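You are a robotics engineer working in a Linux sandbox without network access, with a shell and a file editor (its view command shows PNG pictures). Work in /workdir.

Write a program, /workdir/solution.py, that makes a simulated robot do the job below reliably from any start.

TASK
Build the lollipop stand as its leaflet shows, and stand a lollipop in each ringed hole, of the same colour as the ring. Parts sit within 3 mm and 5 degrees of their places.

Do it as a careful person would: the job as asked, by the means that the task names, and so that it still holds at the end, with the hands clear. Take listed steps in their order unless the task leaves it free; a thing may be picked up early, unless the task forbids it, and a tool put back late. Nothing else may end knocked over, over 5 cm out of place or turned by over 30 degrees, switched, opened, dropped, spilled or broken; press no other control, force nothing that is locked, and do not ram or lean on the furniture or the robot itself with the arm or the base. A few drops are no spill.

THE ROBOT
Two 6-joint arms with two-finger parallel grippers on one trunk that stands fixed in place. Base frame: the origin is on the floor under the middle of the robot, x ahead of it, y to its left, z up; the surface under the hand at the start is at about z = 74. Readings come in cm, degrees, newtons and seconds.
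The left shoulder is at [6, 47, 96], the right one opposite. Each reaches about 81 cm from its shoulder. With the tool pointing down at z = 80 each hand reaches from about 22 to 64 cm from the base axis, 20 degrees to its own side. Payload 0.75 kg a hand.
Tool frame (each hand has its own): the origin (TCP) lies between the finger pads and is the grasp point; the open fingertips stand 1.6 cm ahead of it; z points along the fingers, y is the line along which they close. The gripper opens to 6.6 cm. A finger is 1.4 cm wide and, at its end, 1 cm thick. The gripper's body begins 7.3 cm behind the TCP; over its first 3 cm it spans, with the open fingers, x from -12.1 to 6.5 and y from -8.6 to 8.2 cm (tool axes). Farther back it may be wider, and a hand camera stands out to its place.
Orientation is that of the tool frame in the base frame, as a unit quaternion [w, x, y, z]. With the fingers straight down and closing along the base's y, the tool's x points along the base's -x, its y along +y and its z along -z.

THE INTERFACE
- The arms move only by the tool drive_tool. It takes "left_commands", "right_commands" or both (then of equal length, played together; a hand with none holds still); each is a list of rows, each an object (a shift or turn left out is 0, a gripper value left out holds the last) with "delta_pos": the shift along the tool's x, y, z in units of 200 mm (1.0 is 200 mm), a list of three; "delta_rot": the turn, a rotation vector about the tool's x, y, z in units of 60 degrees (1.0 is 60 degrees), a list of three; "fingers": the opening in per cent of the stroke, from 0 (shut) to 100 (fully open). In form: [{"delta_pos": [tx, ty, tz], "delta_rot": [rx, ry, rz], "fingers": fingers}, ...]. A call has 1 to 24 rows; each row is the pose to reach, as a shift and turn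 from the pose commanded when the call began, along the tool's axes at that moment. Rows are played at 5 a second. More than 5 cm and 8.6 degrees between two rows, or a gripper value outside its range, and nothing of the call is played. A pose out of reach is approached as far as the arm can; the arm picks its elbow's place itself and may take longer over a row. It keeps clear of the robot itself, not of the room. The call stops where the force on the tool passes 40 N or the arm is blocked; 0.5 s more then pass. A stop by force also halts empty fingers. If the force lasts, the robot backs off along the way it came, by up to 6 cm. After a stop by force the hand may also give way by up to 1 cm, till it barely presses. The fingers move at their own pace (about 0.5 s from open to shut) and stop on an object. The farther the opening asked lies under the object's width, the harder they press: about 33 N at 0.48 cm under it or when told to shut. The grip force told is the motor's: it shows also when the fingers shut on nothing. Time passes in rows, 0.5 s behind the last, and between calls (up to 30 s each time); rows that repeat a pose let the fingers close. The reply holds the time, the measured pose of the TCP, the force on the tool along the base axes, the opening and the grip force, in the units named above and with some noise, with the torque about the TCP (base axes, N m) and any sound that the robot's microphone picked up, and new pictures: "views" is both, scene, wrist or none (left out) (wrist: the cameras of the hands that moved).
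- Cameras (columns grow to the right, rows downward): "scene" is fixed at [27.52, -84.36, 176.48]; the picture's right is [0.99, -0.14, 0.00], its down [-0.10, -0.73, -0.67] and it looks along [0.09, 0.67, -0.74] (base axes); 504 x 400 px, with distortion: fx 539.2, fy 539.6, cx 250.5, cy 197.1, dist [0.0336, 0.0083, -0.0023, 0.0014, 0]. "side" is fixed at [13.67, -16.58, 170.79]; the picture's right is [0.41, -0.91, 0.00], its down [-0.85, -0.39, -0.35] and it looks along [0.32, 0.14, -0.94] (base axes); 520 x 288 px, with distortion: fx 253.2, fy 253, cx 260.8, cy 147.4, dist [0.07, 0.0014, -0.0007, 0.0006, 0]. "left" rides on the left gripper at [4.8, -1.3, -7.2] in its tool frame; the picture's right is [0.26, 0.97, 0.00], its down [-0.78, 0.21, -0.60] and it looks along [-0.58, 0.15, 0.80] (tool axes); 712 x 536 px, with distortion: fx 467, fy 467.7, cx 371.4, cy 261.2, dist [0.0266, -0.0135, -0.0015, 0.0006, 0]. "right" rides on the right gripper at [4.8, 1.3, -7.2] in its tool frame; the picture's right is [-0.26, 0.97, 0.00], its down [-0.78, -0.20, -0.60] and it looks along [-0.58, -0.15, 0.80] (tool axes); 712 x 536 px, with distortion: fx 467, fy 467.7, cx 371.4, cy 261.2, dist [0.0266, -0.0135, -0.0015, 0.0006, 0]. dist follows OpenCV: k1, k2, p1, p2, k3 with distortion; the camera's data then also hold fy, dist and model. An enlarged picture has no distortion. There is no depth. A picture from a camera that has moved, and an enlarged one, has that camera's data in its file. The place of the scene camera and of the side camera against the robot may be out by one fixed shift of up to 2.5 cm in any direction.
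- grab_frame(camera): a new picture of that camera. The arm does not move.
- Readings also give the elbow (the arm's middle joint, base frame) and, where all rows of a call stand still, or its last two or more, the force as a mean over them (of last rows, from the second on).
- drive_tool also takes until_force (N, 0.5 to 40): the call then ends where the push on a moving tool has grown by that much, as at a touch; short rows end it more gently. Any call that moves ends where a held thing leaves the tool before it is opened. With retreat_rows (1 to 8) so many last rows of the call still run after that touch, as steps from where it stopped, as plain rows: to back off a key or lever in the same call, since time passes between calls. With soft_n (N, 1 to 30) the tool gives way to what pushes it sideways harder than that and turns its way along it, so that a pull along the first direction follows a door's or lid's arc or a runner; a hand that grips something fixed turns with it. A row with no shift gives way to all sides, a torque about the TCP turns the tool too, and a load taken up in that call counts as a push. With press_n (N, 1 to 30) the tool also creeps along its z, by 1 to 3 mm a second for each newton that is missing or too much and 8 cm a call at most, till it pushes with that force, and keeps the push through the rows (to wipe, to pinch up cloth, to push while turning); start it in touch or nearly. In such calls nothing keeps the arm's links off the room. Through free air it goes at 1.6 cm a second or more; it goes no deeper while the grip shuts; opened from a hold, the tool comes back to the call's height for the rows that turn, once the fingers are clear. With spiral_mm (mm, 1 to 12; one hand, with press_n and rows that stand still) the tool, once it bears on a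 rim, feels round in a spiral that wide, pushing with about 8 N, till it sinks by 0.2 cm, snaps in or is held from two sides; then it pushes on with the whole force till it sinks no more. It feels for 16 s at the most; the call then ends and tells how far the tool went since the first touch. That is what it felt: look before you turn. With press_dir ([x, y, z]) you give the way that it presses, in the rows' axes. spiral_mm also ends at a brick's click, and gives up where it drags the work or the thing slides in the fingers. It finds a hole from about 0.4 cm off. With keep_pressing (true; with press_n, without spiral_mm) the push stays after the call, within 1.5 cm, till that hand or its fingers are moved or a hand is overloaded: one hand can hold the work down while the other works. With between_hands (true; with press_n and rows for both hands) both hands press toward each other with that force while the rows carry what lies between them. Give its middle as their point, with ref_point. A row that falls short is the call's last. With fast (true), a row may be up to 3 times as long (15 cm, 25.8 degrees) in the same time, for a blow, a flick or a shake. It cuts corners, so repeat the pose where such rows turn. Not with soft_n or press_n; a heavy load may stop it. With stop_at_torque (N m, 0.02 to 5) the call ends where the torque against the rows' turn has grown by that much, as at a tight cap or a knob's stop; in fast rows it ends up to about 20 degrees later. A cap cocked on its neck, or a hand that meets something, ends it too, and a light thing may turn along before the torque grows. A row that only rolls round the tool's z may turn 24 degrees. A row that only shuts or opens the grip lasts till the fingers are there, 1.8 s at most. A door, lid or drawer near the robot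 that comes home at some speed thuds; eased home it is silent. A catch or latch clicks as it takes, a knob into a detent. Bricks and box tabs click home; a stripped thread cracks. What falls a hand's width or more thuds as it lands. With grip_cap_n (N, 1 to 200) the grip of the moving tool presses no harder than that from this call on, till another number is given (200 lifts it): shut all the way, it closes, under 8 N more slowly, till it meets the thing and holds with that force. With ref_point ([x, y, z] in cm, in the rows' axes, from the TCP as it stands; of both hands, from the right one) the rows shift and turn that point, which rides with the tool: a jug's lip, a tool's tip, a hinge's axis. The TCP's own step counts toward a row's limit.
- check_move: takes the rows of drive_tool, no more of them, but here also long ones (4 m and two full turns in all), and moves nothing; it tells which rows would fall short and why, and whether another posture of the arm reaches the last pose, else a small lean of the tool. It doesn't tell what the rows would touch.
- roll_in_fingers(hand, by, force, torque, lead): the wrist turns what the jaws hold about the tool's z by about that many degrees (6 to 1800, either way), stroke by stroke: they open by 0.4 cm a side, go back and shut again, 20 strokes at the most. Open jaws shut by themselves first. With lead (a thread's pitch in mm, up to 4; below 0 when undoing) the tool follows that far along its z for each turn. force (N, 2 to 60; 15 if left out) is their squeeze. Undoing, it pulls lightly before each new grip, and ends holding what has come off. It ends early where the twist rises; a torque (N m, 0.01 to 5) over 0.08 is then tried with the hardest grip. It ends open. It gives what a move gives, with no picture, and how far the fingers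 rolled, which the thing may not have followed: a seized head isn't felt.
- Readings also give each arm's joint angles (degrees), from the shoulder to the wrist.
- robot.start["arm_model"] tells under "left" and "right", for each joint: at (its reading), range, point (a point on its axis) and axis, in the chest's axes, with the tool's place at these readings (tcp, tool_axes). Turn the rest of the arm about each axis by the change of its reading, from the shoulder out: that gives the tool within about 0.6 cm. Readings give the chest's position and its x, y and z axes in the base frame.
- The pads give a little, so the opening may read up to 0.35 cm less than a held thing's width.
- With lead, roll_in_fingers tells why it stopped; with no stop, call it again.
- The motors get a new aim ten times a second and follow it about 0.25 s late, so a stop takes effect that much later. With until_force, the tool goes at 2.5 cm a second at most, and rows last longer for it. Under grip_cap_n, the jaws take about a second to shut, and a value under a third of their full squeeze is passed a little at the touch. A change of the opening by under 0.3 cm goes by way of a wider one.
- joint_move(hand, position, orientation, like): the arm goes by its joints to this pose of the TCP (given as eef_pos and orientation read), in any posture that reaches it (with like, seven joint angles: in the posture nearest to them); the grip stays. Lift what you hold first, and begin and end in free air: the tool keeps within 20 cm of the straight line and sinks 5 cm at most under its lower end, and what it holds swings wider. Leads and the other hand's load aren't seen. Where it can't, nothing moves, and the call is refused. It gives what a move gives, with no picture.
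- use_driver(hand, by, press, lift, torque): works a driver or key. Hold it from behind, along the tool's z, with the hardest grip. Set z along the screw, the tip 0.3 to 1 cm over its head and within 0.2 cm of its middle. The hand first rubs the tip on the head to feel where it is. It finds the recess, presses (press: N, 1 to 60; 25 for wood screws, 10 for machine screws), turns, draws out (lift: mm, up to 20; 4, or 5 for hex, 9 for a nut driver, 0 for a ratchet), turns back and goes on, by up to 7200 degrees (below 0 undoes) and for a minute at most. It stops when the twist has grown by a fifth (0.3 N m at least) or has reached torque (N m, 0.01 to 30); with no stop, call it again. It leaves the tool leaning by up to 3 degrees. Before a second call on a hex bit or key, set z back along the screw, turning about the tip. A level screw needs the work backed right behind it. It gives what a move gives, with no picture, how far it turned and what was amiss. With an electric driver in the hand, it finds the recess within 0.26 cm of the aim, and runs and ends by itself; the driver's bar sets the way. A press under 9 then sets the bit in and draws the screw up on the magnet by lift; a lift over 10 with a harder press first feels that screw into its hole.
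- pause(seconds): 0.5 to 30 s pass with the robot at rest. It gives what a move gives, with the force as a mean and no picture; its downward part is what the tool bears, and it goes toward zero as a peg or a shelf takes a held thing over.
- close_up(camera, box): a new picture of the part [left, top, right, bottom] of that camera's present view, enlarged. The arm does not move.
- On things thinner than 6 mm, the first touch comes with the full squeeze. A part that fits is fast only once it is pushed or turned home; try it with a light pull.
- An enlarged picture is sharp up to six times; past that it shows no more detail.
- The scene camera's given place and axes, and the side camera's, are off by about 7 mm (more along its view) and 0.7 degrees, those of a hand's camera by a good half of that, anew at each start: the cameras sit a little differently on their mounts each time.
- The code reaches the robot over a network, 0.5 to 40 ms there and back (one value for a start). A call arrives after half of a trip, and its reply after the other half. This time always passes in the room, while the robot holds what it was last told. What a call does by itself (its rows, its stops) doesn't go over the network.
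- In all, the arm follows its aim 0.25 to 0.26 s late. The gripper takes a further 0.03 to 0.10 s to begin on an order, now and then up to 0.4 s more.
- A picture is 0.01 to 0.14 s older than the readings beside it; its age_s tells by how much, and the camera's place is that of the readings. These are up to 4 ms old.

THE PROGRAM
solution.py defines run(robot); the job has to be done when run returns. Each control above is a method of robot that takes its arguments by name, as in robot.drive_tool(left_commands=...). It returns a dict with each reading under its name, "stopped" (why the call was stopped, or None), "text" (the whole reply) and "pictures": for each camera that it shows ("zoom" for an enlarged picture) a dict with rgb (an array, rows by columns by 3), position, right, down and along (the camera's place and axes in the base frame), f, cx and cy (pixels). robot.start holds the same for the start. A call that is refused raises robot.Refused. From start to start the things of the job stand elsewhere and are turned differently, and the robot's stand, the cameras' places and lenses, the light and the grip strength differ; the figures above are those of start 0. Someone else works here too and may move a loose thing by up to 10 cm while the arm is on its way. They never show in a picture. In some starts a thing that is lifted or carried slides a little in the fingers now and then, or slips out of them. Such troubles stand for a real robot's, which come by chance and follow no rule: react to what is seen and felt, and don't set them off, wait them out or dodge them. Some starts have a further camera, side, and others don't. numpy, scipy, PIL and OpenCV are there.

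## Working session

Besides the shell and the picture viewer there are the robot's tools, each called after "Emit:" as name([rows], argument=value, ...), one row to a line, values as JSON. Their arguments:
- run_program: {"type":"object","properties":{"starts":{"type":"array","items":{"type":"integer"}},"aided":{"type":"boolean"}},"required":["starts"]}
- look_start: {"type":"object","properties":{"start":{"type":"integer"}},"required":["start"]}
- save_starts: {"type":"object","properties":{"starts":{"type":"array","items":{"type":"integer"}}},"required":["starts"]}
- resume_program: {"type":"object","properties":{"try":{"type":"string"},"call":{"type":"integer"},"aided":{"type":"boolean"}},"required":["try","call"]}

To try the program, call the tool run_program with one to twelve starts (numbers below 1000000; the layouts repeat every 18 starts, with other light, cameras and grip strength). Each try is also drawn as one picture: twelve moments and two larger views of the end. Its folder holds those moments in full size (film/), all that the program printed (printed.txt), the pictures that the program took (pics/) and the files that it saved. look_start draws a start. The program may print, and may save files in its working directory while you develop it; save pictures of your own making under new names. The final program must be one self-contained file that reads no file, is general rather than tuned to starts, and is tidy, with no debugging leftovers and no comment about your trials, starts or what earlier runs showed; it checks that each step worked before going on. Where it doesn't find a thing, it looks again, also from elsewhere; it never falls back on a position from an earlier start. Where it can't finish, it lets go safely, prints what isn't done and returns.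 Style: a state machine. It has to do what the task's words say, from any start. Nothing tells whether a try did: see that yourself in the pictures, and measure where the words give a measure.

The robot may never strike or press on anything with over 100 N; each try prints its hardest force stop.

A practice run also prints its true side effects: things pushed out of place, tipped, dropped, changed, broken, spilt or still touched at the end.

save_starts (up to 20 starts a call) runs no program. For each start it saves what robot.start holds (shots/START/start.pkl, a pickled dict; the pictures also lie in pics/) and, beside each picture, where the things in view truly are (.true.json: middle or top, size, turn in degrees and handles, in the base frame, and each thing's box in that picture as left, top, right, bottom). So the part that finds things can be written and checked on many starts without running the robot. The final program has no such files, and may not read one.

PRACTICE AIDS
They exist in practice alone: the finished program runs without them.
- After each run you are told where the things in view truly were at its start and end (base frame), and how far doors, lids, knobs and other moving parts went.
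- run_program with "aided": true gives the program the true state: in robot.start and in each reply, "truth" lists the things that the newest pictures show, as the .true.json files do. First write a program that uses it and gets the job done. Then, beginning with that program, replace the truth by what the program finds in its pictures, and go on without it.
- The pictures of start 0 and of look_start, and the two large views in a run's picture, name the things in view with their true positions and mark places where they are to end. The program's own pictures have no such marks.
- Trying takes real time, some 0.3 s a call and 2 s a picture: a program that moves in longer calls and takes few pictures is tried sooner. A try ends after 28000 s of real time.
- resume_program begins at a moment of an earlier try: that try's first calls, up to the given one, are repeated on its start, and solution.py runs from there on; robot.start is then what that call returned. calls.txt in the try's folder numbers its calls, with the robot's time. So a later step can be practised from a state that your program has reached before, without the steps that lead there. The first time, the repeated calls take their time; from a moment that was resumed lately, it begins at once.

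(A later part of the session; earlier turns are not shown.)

View /workdir/v/m.png

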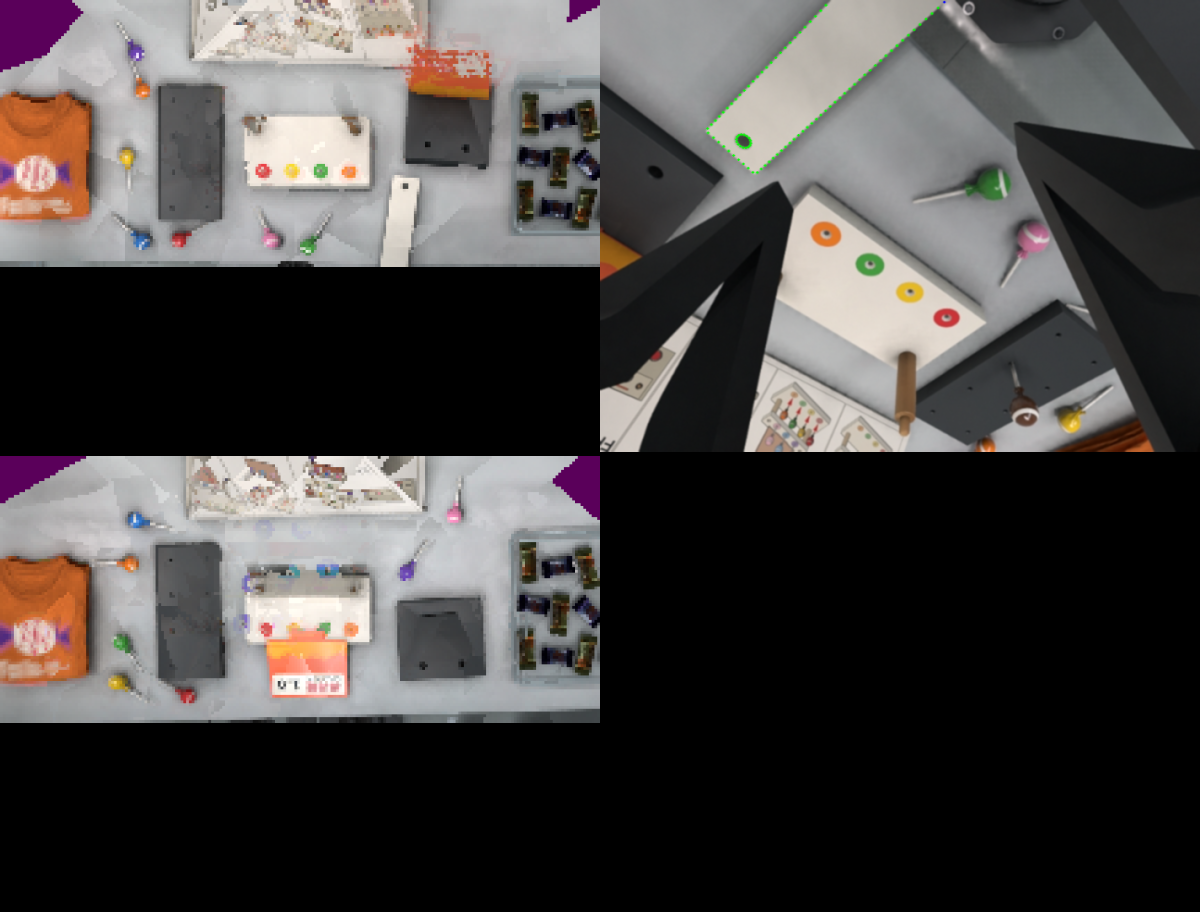

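```bash
cd /workdir; wc -l src/*.py dev/src_047/*.py; cat dev/build.sh; cat dev/hook.py; cat dev/stop2.py; cat dev/drop.py
```

```text
   133 src/a_geometry.py
    48 src/b_chain.py
    71 src/c_solids.py
   271 src/d_vision.py
   376 src/e_parts.py
   287 src/f_arm.py
   292 src/g_finding.py
   376 src/h_plan.py
   550 src/k_job.py
   132 dev/src_047/a_geometry.py
    48 dev/src_047/b_chain.py
    71 dev/src_047/c_solids.py
   271 dev/src_047/d_vision.py
   333 dev/src_047/e_parts.py
   288 dev/src_047/f_arm.py
   261 dev/src_047/g_finding.py
   379 dev/src_047/h_plan.py
   550 dev/src_047/k_job.py
  4737 total
#!/bin/sh
# usage: build.sh [final | extra files]
cd /workdir
if [ "$1" = final ]; then cat src/*.py > solution.py; else cat src/*.py dev/hook.py "$@" > solution.py; fi
python3 -m py_compile solution.py


# ================================================================ development hook
import pickle, time, traceback, os, sys
np.set_printoptions(precision=2, suppress=True, linewidth=220)
import builtins
_LOG = open('log.txt', 'w'); _TAIL = []
def print(*a):
    builtins.print(*a, file=_LOG, flush=True); s = ' '.join(map(str, a)); _TAIL.append(s[:170])
    if s.startswith(('Setback', 'EXC', 'Not in', 'The stand', 'real')): builtins.print('[%d %.0fs]' % (DEV['calls'] + DEV['base_calls'], DEV['last']['clock']), s)
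DEV = dict(calls=0, pics={}, views=[], log=[], t0=time.time(), last=None)
class Tap:
    def __init__(self, robot):
        self._robot = robot; self.Refused = robot.Refused; self.start = robot.start
        self._note(self.start)
    def _note(self, r):
        if 'clock' in r: DEV['last'] = r
        if r.get('truth'): DEV['truth'] = r['truth']
        for c, p in (r.get('pictures') or {}).items():
            p['id'] = (c, DEV['pics'].get(c, 0)); DEV['pics'][c] = p['id'][1] + 1
    def __getattr__(self, name):
        f = getattr(self._robot, name)
        def call(**kw):
            r = f(**kw); DEV['calls'] += 1; self._note(r)
            DEV['log'].append((DEV['calls'], name, kw, {k: v for k, v in r.items() if k not in ('pictures', 'text')}))
            for k in r:
                if 'reach' in k or k == 'heard' or 'short' in k: print('  !!', DEV['calls'] + DEV['base_calls'], k, r[k])
            return r
        return call
_view_init = View.__init__
def _init(self, picture, at, gains=None, mount=None, gap=None):
    _view_init(self, picture, at, gains, mount, gap)
    self.id, self.gains, self.call = picture.get('id'), gains, DEV['calls']
    DEV['views'].append(self)
    for v in DEV['views'][:-4]:
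        if not getattr(v, 'kept', 0) and sys.getrefcount(v) < 5: v.rgb = v.clear = v.tint = None
View.__init__ = _init
def _dump():
    pickle.dump([dict(id=v.id, at=v.at, gains=v.gains, mount=v.mount, gap=v.gap, arm=v.arm, joints=v.joints, call=v.call) for v in DEV['views']], open('views.pkl', 'wb'))
    pickle.dump(DEV['log'], open('log.pkl', 'wb'))
_run = run
def run(robot):
    try:
        (dev_run if 'dev_run' in globals() else _run)(Tap(robot))
    except Exception:
        print('EXCEPTION', ''.join(traceback.format_exc().splitlines(True)[-5:]))
    finally:
        _dump(); builtins.print('filled', sum(s.part is not None for s in DEV['job'].bench.seats)); print('real %.0f s, cpu %.0f s' % (time.time() - DEV['t0'], time.process_time()))

import io, base64, zlib
class _P(pickle.Pickler):
    def persistent_id(self, o):
        if isinstance(o, Tap): return ('robot',)
        if isinstance(o, View): return ('none',)
        if isinstance(o, dict) and o and all(isinstance(v, tuple) and len(v) == 2 and getattr(v[1], 'ndim', 0) == 3 for v in o.values()): return ('none',)
        if o is NOT_FOUND: return ('class', 'NOT_FOUND')
        if isinstance(o, type) and globals().get(o.__name__) is o: return ('class', o.__name__)
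        if o is NO_MOVE: return ('class', 'NO_MOVE')
        if isinstance(o, dict) and 'rgb' in o: return ('none',)
class _U(pickle.Unpickler):
    def persistent_load(self, p):
        return self.robot if p[0] == 'robot' else globals()[p[1]] if p[0] == 'class' else None
def _thaw(data, robot):
    u = _U(io.BytesIO(zlib.decompress(data))); u.robot = robot
    return u.load()
def _freeze(job, name):
    f = io.BytesIO(); _P(f).dump((job, name)); return zlib.compress(f.getvalue())
DEV['states'] = []; DEV['fits'] = []; DEV['base_calls'] = 0
def _wrap_state(name):
    f = getattr(Job, name)
    def state(self):
        DEV['job'] = self
        m = self.move; k = DEV['calls'] + DEV['base_calls']
        DEV['states'].append((k, name, _freeze(self, name)))
        print('[%d %.0fs] %s' % (k, DEV['last']['clock'], name), (m.part.name, m.arm.name, round(float(m.cost), 1), 'seat' if m.seat else m.goal[:2, 3], m.action + str(round(m.sweep, 1)) if m.action != 'grasp' else 'h%d' % m.part.holds.index(m.hold)) if name == 'approach' else '')
        if DEV.get('halt') or DEV.get('stop') and DEV['stop'](self, name): DEV['halt'] = 1; return None
        out = f(self)
        if name == 'find_parts': print('   ', '; '.join('%s %s' % (p.name.split()[0], 'MISSING' if p.pose is None else p.pose[:3, 3].round(1)) for p in self.bench.parts if self.bench.is_loose(p)))
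        return out
    state.__name__ = name
    setattr(Job, name, state)
for _n in 'find_base calibrate_arms survey find_parts choose approach nudge straighten set_upright grasp carry lay_down line_up insert release check recover regain inspect finish'.split():
    if hasattr(Job, _n): _wrap_state(_n)
def _logged(f):
    def g(outline, views, guess, *a, **k):
        DEV['depth'] = DEV.get('depth', 0) + 1
        try: F = f(outline, views, guess, *a, **k)
        finally: DEV['depth'] -= 1
        if not DEV['depth'] and DEV['states'] and DEV['states'][-1][1] not in ('find_base', 'calibrate_arms', 'find_parts', 'survey'):
            o = getattr(outline, '__self__', None)
            if o is None: o = dict(zip(outline.__code__.co_freevars, (c.cell_contents for c in outline.__closure__))).get('part')
            DEV['fits'].append(dict(call=DEV['calls'] + DEV['base_calls'], state=DEV['states'][-1][1], kind=type(o).__name__, name=getattr(o, 'name', '?'), views=[(v.id, v.at) for v in views], guess=guess, pose=F.pose, counts=F.counts))
            d = to_twist(inv(guess) @ F.pose)
            if DEV.get('loud', 1): print('     fit%d' % (len(DEV['fits']) - 1), getattr(o, 'name', '?'), 'turn', d[:3].round(1), 'move', F.pose[:3, 3] - guess[:3, 3], ' '.join('%s %d/%d' % (n, c[2], c[1]) for n, c in sorted(F.counts.items()) if c[1]))
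        return F
    return g
fit_outline = _logged(fit_outline)
for _c in (Part, Lollipop):
    _c.refit = (lambda f: lambda self, *a: _logged(lambda o, *b: f(self, *b))(self.outline, *a))(_c.refit)
Bench.sight = (lambda f: lambda self, seat, part, at, views: _logged(lambda o, *b: f(self, seat, part, at, views))(part.outline, views, at))(Bench.sight)
dev_print = print
def dev_note(job, what):
    m = job.move; a = m.arm; r = DEV['last']; d = to_twist(inv(m.goal) @ a.tool @ job.aim)
    print('    ', what, 'off', job.offsets().ravel(), 'turn', (m.goal[:3, :3] @ d[:3]).round(1), 'F', r[a.name + '_wrist_force'], 'dq', a.command - a.read, 'gap', a.gap)
_play = Arm.play
def _play_logged(self, path, *a, **k):
    try: return _play(self, path, *a, **k)
    finally: DEV['log'][-1][3]['cmd'] = (self.name, self.command, self.read)
Arm.play = _play_logged
_dump0 = _dump
def _dump():
    _dump0(); pickle.dump(DEV['states'], open('states.pkl', 'wb')); pickle.dump(DEV['fits'], open('fits.pkl', 'wb'))
def dev_print(*a):
    if a[0].strip() != '?': print(*a)

def _stop(job, name):
    DEV['rec'] = DEV.get('rec', 0) + (name == 'recover')
    return DEV['rec'] >= 9
DEV['stop'] = _stop

import random
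DROPS = globals().get('DROPS', ['post', 'shelf', 'sign']); _rnd = random.Random()
_carry = Job.carry
def carry(self):
    move = self.move; arm = move.arm; name = move.part.name
    if name in DROPS and move.seat and (name != 'post' or self.bench.filled() or _rnd.random() < 0.5):
        DROPS.remove(name)
        tool = shift(z=2.5 + move.part.depth) @ move.goal @ inv(move.held)
        steps = arm.divide([arm.command, *arm.route(arm.joints(tool), self.obstacles(arm), arm.gap)])
        k = _rnd.randrange(0, len(steps)); steps = steps[:k + 3]
        for first in range(0, len(steps), 24):
            part = steps[first:first + 24]
            twists = to_twist(inv(arm.order_for(arm.command)) @ arm.order_for(part))
            rows = [{'delta_pos': (x[3:] / 20).tolist(), 'delta_rot': (x[:3] / 60).tolist()} for x in twists]
            if first <= k < first + 24: rows[k - first]['fingers'] = float(100 * (arm.gap + 0.9) / FULL_GAP)
            r = arm.call(arm.robot.drive_tool, **{arm.name + '_commands': rows}); arm.command = part[-1]
            if r['stopped']: arm.command, arm.in_step = arm.read, False; break
        raise Setback(f'let the {name} fall in row {k} at {(arm.tool @ move.held)[:3, 3].round(0)}')
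    return _carry(self)
Job.carry = carry
def _stop(job, name):
    DEV['rec'] = DEV.get('rec', 0) + (name == 'recover')
    return DEV['rec'] >= 8 or name == 'choose' and (not DROPS and (STOP_AT is None or job.bench.filled() >= STOP_AT))
STOP_AT = globals().get('STOP_AT')
DEV['stop'] = _stop
```

```bash
cd /workdir; cat src/h_plan.py
```

```text
# ---------------------------------------------------------------- planning

WORLD = np.eye(4)
ROBOT_BODY = block(WORLD, (-30, 18), (-60, 60), (0, 83.5))
DETOUR, NUDGE = 5.0, 4.0  # the costs of laying a part down on the way, and of rolling it aside


def table_top(height):
    return block(WORLD, (10, 120), (-100, 100), (0, TABLE + height))


@dataclass(eq=False)
class Seat:
    """A place on a board, the points where the part goes in, the parts that may go there, and the one that is there."""
    name: str
    board: Board
    place: np.ndarray
    mouths: list
    takers: list
    part: Part = None

    def entries(self):
        return apply(self.board.pose, self.mouths)

    def offsets(self, at, home):
        """How far a part is from its home, at each point where it goes in."""
        return apply(at @ inv(home), self.entries()) - self.entries()


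@dataclass
class Take:
    """The ways in which an arm can take a part by a hold: the part's poses in the tool, and their costs."""
    arm: Arm
    part: Part
    hold: Hold
    helds: np.ndarray
    costs: np.ndarray

    def only(self, rows):
        return Take(self.arm, self.part, self.hold, self.helds[rows], self.costs[rows])


@dataclass(order=True)
class Move:
    """An arm takes a part, held at a pose in its tool, to a goal: into a seat or, without one, onto the table.

    Instead it may nudge the part, by sweeping the open fingers along their closing line, or straighten it.
    """
    cost: float
    arm: Arm = field(default=None, compare=False)
    part: Part = field(default=None, compare=False)
    hold: Hold = field(default=None, compare=False)
    held: np.ndarray = field(default=None, compare=False)
    goal: np.ndarray = field(default=None, compare=False)
    seat: Seat = field(default=None, compare=False)
    action: str = field(default='grasp', compare=False)
    sweep: float = field(default=0.0, compare=False)


NO_MOVE = Move(np.inf)


def is_above_table(tools, gap):
    spheres = hand_spheres(gap)
    return np.min(apply(tools, spheres[:, :3])[..., 2] - spheres[:, 3], -1) > TABLE - 0.3


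class Bench:
    """What is known of the things on the table, and the choice of the next move."""

    def __init__(self, arms):
        self.arms = arms
        self.base, self.shelf, self.sign = base, shelf, sign = Base('base'), Shelf('shelf'), Sign('sign')
        self.posts = [Post('post'), Post('post')]
        lollipops = {colour: Lollipop(colour) for colour in (*shelf.rings, *base.rings, 'brown')}
        self.lollipops = list(lollipops.values())
        self.parts = [base, shelf, sign, *self.posts, *self.lollipops]
        pins = [(*xy, 2 * Post.half + Post.pin) for xy in base.holes]
        slot = [(shelf.slot[0], y, 0) for y in (-Sign.half_tab, Sign.half_tab)]
        self.steps = [
            [Seat('post', base, shift(*xy, Post.half), [(*xy, 0)], self.posts) for xy in base.holes],
            [Seat('shelf', base, shift(base.holes[0][0], 0, 2 * Post.half + shelf.size[2]), pins, [shelf])],
            [Seat('sign', shelf, shift(*shelf.slot, Sign.tab - Sign.depth), slot, [sign])],
            *([Seat(lollipops[colour].name, board, shift(*xy, Lollipop.length - Lollipop.depth), [(*xy, 0)],
                    [lollipops[colour]]) for colour, xy in board.rings.items()] for board in (shelf, base))]
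        self.seats = [seat for step in self.steps for seat in step]
        self.table, self.clutter, self.marked = None, [], None
        self.within_reach, self.failures = set(), []

    def is_loose(self, part):
        return part is not self.base and all(seat.part is not part for seat in self.seats)

    def is_at_hand(self, part):
        return part.pose is not None and self.is_loose(part)

    def filled(self):
        return sum(seat.part is not None for seat in self.seats)

    def missing(self):
        return [part for part in self.parts if part.pose is None]

    def home(self, seat):
        """Where a seat's part is to be, also while the shelf is not yet up."""
        if self.is_loose(seat.board):
            return self.home(self.steps[1][0]) @ seat.place
        return seat.board.pose @ seat.place

    def move_stand(self, board, seen):
        """Shifts the base and all that is built on it over the table, so that a board comes to where it was seen."""
        turn = rz(heading(seen[:3, 0]) - heading(board.pose[:3, 0]))
        change = pose(turn, (seen[:3, 3] - turn @ board.pose[:3, 3]) * [1, 1, 0])
        for part in self.parts:
            if not self.is_loose(part):
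                part.pose = change @ part.pose
        return change

    def find_parts(self, views):
        """Maps the table and finds all that is loose on it, but for a part that is known to be half in its seat."""
        self.table, self.clutter, self.within_reach = TableMap(self.base.pose, views), [], set()
        for part in self.parts:
            if self.is_loose(part) and not self.is_at_a_seat(part):
                part.pose = None

        def is_free(point):
            return clearance(point[None], 0, [*self.things(), self.table.leaflet]) > 0.3
        for part in self.missing():
            if part in (self.shelf, self.sign):
                part.pose = (find_shelf if part is self.shelf else find_sign)(part, self.table).pose
            else:
                part.pose = (find_post if part in self.posts else find_lollipop)(part, self.table, is_free).pose
        self.clutter, self.marked = self.table.clutter(self.things())
        for lollipop in filter(self.is_at_hand, self.lollipops):
            lollipop.sink(self.things(lollipop))

    def bare_outline(self, part, at):
        """A part's outline at a pose, without what the other things hide of it."""
        solids = self.things(part)

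        def outline(eye):
            edges = part.outline(eye)
            points = apply(at, np.vstack([edge.points for edge in edges]))
            hidden = ~is_in_sight(apply(at, [eye]), points, solids)[0]
            return list(map(Edge.without, edges, np.split(hidden, np.cumsum([len(edge.points) for edge in edges]))))
        return outline

    def sight(self, seat, part, at, views):
        """Fits a part that is thought to be in a seat, at about this pose."""
        mouth, outline = inv(at) @ pose(p=seat.entries().mean(0)), self.bare_outline(part, at)
        leans = pose(rx([0, 3.5, -3.5, 0, 0]) @ ry([0, 0, 0, 3.5, -3.5]))
        fits = (fit_outline(outline, views, at, doubt(2.5, (0.1, 0.1, 0.5), mouth), (22, 14, 9, 6, 4), start=start)
                for start in at @ mouth @ leans @ inv(mouth))
        return max(fits, key=Fit.matched)

    def is_home(self, seat, part, fit, most_rise=0.4):
        """Whether a fit shows the part upright and all the way down in its seat."""
        home = self.home(seat) @ part.turns
        home = home[np.argmin(norm(rotvec((inv(home) @ fit.pose)[:, :3, :3])))]
        offsets, tilt = seat.offsets(fit.pose, home), angle_between(fit.pose[:3, 2], home[:3, 2])
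        dev_print('     home?', seat.name, offsets.ravel(), tilt)
        return part.is_seen(fit) and tilt < 8 and norm(offsets[:, :2]).max() < 0.8 and offsets[:, 2].max() < most_rise

    def check_seats(self, views):
        """Checks the filled seats that are in view and bear nothing else; those not in order count as empty again."""
        filled = [seat for seat in self.seats if seat.part]
        bearing = self.posts * (not self.is_loose(self.shelf)) + [seat.board for seat in filled]
        for seat in filled:
            part = seat.part
            if part not in bearing:
                part.pose = self.home(seat)
                fit = self.sight(seat, part, part.pose, views)
                if fit.seen() >= part.telling and not self.is_home(seat, part, fit):
                    part.pose, seat.part = fit.pose if part.is_seen(fit) else None, None

    def lean(self, views):
        """By how many degrees the sign leans backward in its slot."""
        seat = self.steps[2][0]
        fit = self.sight(seat, self.sign, self.home(seat), views)
        return 90 - angle_between(fit.pose[:3, 2], self.shelf.pose[:3, 0])

    def is_at_a_seat(self, part):
        return part.pose is not None and any(norm(part.pose[:3, 3] - self.home(seat)[:3, 3]) < 2
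                                             for seat in self.seats if part in seat.takers)

    def solids(self, *without, filled=()):
        return [ROBOT_BODY, table_top(-0.4), *self.things(*without, filled=filled)]

    def things(self, *without, filled=()):
        """All that is on the table, but for some parts, and as if some more seats were filled."""
        coming = [seat for seat in filled if seat.part is None]
        gone = [*without, *(part for seat in coming for part in seat.takers if self.is_loose(part))]
        solids = [s for part in self.parts if part.pose is not None and part not in gone for s in part.solids()]
        return self.clutter + solids + [s for seat in coming for s in seat.takers[0].solids(self.home(seat))]

    def takes(self, part, at, hold, solids, for_seat=False):
        """How each arm can take a part at a pose by a hold."""
        helds = part.grips(at, hold)
        lean = angle_between(helds[:, 2, :3] @ at[:3, :3].T, -UP)
        costs = hold.cost + (part.grip_cost(helds) if for_seat else (lean / 40) ** 2)
        near = [solid for solid in solids if solid.distance(at[None, :3, 3])[0] < 12]
        tools, tips, body = at @ inv(helds), hand_spheres(hold.opening)[:12], part.spheres()
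        settled = apply(tools @ part.settled(helds, hold), body[:, :3])
        least = min(clearance(apply(at, body[:, :3]), body[:, 3], near), 0) - 0.3
        usable = (np.isfinite(costs) & (clearance(apply(tools, tips[:, :3]), tips[:, 3], near) > 0.1)
                  & (clearance(settled, body[:, 3], near) > least))
        for arm in self.arms:
            take = Take(arm, part, hold, helds[usable], costs[usable])
            take.costs += self.mishaps(take) + arm.access(tools[usable], solids + part.solids(at), hold.opening)
            if np.isfinite(take.costs).any():
                yield take.only(np.isfinite(take.costs))

    def mishaps(self, take):
        """An extra cost for the grips that are like one that has failed."""
        return sum(1.5 * (norm(to_twist(inv(failed.held) @ take.helds) / [8, 8, 8, 1, 1, 1]) < 1.5)
                   for failed in self.failures if failed.part is take.part and failed.arm is take.arm and len(take.helds))

    def taking_cost(self, part, at, holds, solids):
        return min((take.costs.min() for hold in holds for take in self.takes(part, at, hold, solids)), default=np.inf)

    def setting(self, take, seat, solids):
        """The best of these ways to hold a part, for bringing it into its seat."""
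        order = np.argsort(take.costs)
        kinds = np.round(np.column_stack([12 * take.helds[order, :3, 2], take.helds[order, :3, 3]]))
        if isinstance(take.part, Rod):
            take = take.only(order[np.unique(kinds, axis=0, return_index=True)[1]])
        goals = self.home(seat) @ take.part.turns
        costs = take.costs[:, None] + np.zeros(len(goals))
        cost, (i, j) = take.arm.cheapest(shift(z=take.part.drop) @ goals @ inv(take.helds)[:, None], costs,
                                         solids + take.part.solids(goals[0]), take.hold.release)
        return Move(cost, take.arm, take.part, take.hold, take.helds[i], goals[j], seat)

    def laying(self, take, spots, spot_costs):
        """The best of these ways to hold a part, for laying it down on one of the spots."""
        part, helds = take.part, take.part.settled(take.helds, take.hold)
        tools = shift(z=TABLE) @ part.resting @ part.turns @ inv(helds)[:, None]
        tilts = np.abs(tools[..., 2, 1]) + (tools[..., 2, 2] > -0.3)
        pairs = np.arange(len(tools)), np.argmin(tilts, 1)
        rows = np.flatnonzero((tilts[pairs] < 0.1) & is_above_table(tools[pairs], take.hold.release))
        rows = rows[np.argsort(take.costs[rows])[:60]]
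        if not len(rows) or not len(spots):
            return NO_MOVE
        goals = spots[:, None] @ part.turns[pairs[1][rows]]
        cost, (i, j) = take.arm.cheapest(goals @ inv(helds[rows]), spot_costs[:, None] + take.costs[rows],
                                         self.solids(part), take.hold.release)
        return Move(cost + DETOUR, take.arm, part, take.hold, take.helds[rows[j]], goals[i, j])

    def letting_go(self, move):
        """The move that brings a held part, turned as it is, just above a bare place on the table."""
        arm, part = move.arm, move.part
        centres, radii = arm.spheres(arm.read)
        points = self.table.points[6:-6:4, 6:-6:4].reshape(-1, 3)
        points = points[clearance(points[:, None], 0, self.things(part) + [self.marked]) > 5]
        tools = pose(arm.tool[:3, :3], points + (arm.tool[2, 3] - np.min(centres[:, 2] - radii)) * UP)
        cost, (i,) = arm.cheapest(tools, norm(points - arm.tool[:3, 3]) / 40, self.solids(part), move.hold.release)
        return Move(cost, arm, part, move.hold, move.held, tools[i] @ move.held)

    def spots(self, part):
        """Poses in which a part could lie on bare table, and what the lack of room around each costs."""
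        points = self.table.points[6:-6:5, 6:-6:5].reshape(-1, 1, 3)
        spots = (pose(rz(np.arange(0, 360, 20)), points) @ part.resting).reshape(-1, 4, 4)
        spheres = part.spheres()
        centres = apply(spots, spheres[:, :3])
        room = clearance(centres, spheres[:, 3], self.things(part) + [self.marked])
        good = (room > 1.5) & self.table.covers(centres, 2).all(1)
        away = norm(spots[good, :2, 3] - self.base.pose[:2, 3]) / 40
        return spots[good], np.clip(4 - room[good], 0, 4) ** 2 / 8 + away ** 2

    def onward(self, part, seat, spots, solids):
        """For each spot, the cost of taking a part from there into its seat."""
        rest, hold = shift(z=TABLE) @ part.resting, part.holds[0]
        helds = part.grips(rest, hold)
        costs = np.where(is_above_table(rest @ inv(helds), hold.opening), part.grip_cost(helds), np.inf)
        best = np.full(len(spots), np.inf)
        for arm in self.arms:
            take = Take(arm, part, hold, helds, costs)
            for move in sorted(self.setting(take.only([i]), seat, solids) for i in np.argsort(costs)[:12])[:3]:
                if move < NO_MOVE:
                    best = np.minimum(best, move.cost + arm.access(spots @ inv(move.held), solids, hold.opening))
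        return best

    def direct(self, part, seat):
        """The best move of a part straight into its seat."""
        solids = self.solids(part)
        return min((self.setting(take, seat, solids) for hold in part.holds if hold.for_seat
                    for take in self.takes(part, part.pose, hold, solids, True)), default=NO_MOVE)

    def staged(self, part, seat, filled=()):
        """The best move that lays a part where it can be taken well for its seat, once some more seats are filled."""
        best = NO_MOVE
        if part.resting is not None:
            spots, costs = self.spots(part)
            costs += self.onward(part, seat, spots, self.solids(part, filled=filled))
            spots, costs = spots[np.isfinite(costs)], costs[np.isfinite(costs)]
            for hold in part.holds:
                if len(spots) and DETOUR + costs.min() + hold.cost + 1 < best.cost:
                    takes = self.takes(part, part.pose, hold, self.solids(part))
                    best = min([best, *(self.laying(take, spots, costs) for take in takes)])
        return best

    def nudge(self, lollipop):
        """The best sweep of the open fingertips across a lollipop's head that rolls it to where it can be taken."""
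        hold, head, solids, body = lollipop.straddle, lollipop.pose[:3, 3], self.solids(lollipop), lollipop.spheres()
        lean, flip, height = grid(np.arange(-42, 43, 6), (1, -1), (0.3, 0.9))
        least = min(clearance(apply(lollipop.pose, body[:, :3]), body[:, 3], solids), 0.3) - 0.2
        moves = []
        for azimuth, sweep in itertools.product(range(0, 360, 15), (1.5, 2.3, 3.5)):
            way = rz(azimuth)[:, 0]
            goal = lollipop.rolled((sweep - 0.5) * way)
            if clearance(apply(goal, body[:, :3]), body[:, 3], solids) > least:
                R = tool_axes(azimuth - 90 * flip, lean, 180)
                lift = height + np.abs(R[:, 2]) @ (0.7, 0, 0.5)
                tools = pose(R, head + lift[:, None] * UP - 1.1 * R[:, :, 2])
                for arm in self.arms:
                    costs = (arm.access(tools, solids + lollipop.solids(), hold.opening) + height + sweep / 4
                             + arm.access(pose(p=sweep * way) @ tools, solids, hold.opening) + (lean / 40) ** 2)
                    tool = tools[np.argmin(costs)]
                    moves.append(Move(costs.min() / 2, arm, lollipop, hold, inv(tool) @ lollipop.pose, goal,
                                      action='nudge', sweep=sweep * (way @ tool[:3, 1])))
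        for move in moves:
            move.cost += 3 * max(2 - clearance(move.goal[None, :3, 3], lollipop.radius, self.things(lollipop)), 0)
        moves = [move for move in sorted(moves)[:12] if move < NO_MOVE]
        for move in moves:
            move.cost += NUDGE + min(self.taking_cost(lollipop, move.goal, lollipop.holds[:4], solids), 15)
        return min(moves, default=NO_MOVE)

    def straightening(self, lean):
        """The best sweep of one finger that pushes the top of the leaning sign a little past upright."""
        sign, hold, home = self.sign, self.sign.straddle, self.home(self.steps[2][0])
        sign.pose, sweep = home @ sign.pivot @ pose(ry(lean)) @ inv(sign.pivot), -2.0 * np.sign(lean)
        start = home @ shift(x=np.sign(sweep) * ((hold.opening - hold.width) / 2 + 0.18) - sweep)
        moves = []
        for take in self.takes(sign, start, hold, self.solids(sign), True):
            held = take.helds[np.argmin(take.costs)]
            moves.append(Move(take.costs.min(), take.arm, sign, hold, held @ inv(start) @ sign.pose, home,
                              action='straighten', sweep=sweep * held[1, 0]))
        return min(moves, default=NO_MOVE)

    def best(self, part, seat):
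        move = self.direct(part, seat)
        return move if move.cost < DETOUR else min(move, self.staged(part, seat))

    def clearing(self, stand):
        """A move that lays out a lollipop which would be hard to take once the stand is up, if there is one."""
        stuck = []
        for seat in self.seats:
            part = seat.takers[0]
            if part in self.lollipops and self.is_at_hand(part) and part not in self.within_reach:
                solids = self.solids(part, filled=stand)
                if not self.is_behind(part) and self.taking_cost(part, part.pose, part.holds[:1], solids) < 1.5:
                    self.within_reach.add(part)
                    continue
                move = self.staged(part, seat, stand)
                if move < NO_MOVE:
                    return move
                stuck.append(part)
        return min(map(self.nudge, stuck), default=NO_MOVE)

    def next_move(self):
        """The next move in the leaflet's order."""
        empty = [seat for seat in self.seats if seat.part is None]
        stand = [seat for seat in empty if seat.takers[0] not in self.lollipops]
        step = next(step for step in self.steps if empty[0] in step)

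        def moves():
            if stand:
                yield self.clearing(stand)
            for seat in filter(empty.__contains__, step):
                yield min((self.best(part, seat) for part in seat.takers if self.is_at_hand(part)), default=NO_MOVE)
            yield from (self.nudge(part) for seat in step for part in seat.takers
                        if part in self.lollipops and self.is_at_hand(part))
        return next((move for move in moves() if move < NO_MOVE), NO_MOVE)

    def is_behind(self, part):
        x, y, _ = apply(inv(self.base.pose), part.pose[:3, 3])
        return x > 0 and abs(y) < Base.size[1] / 2 + 5
```

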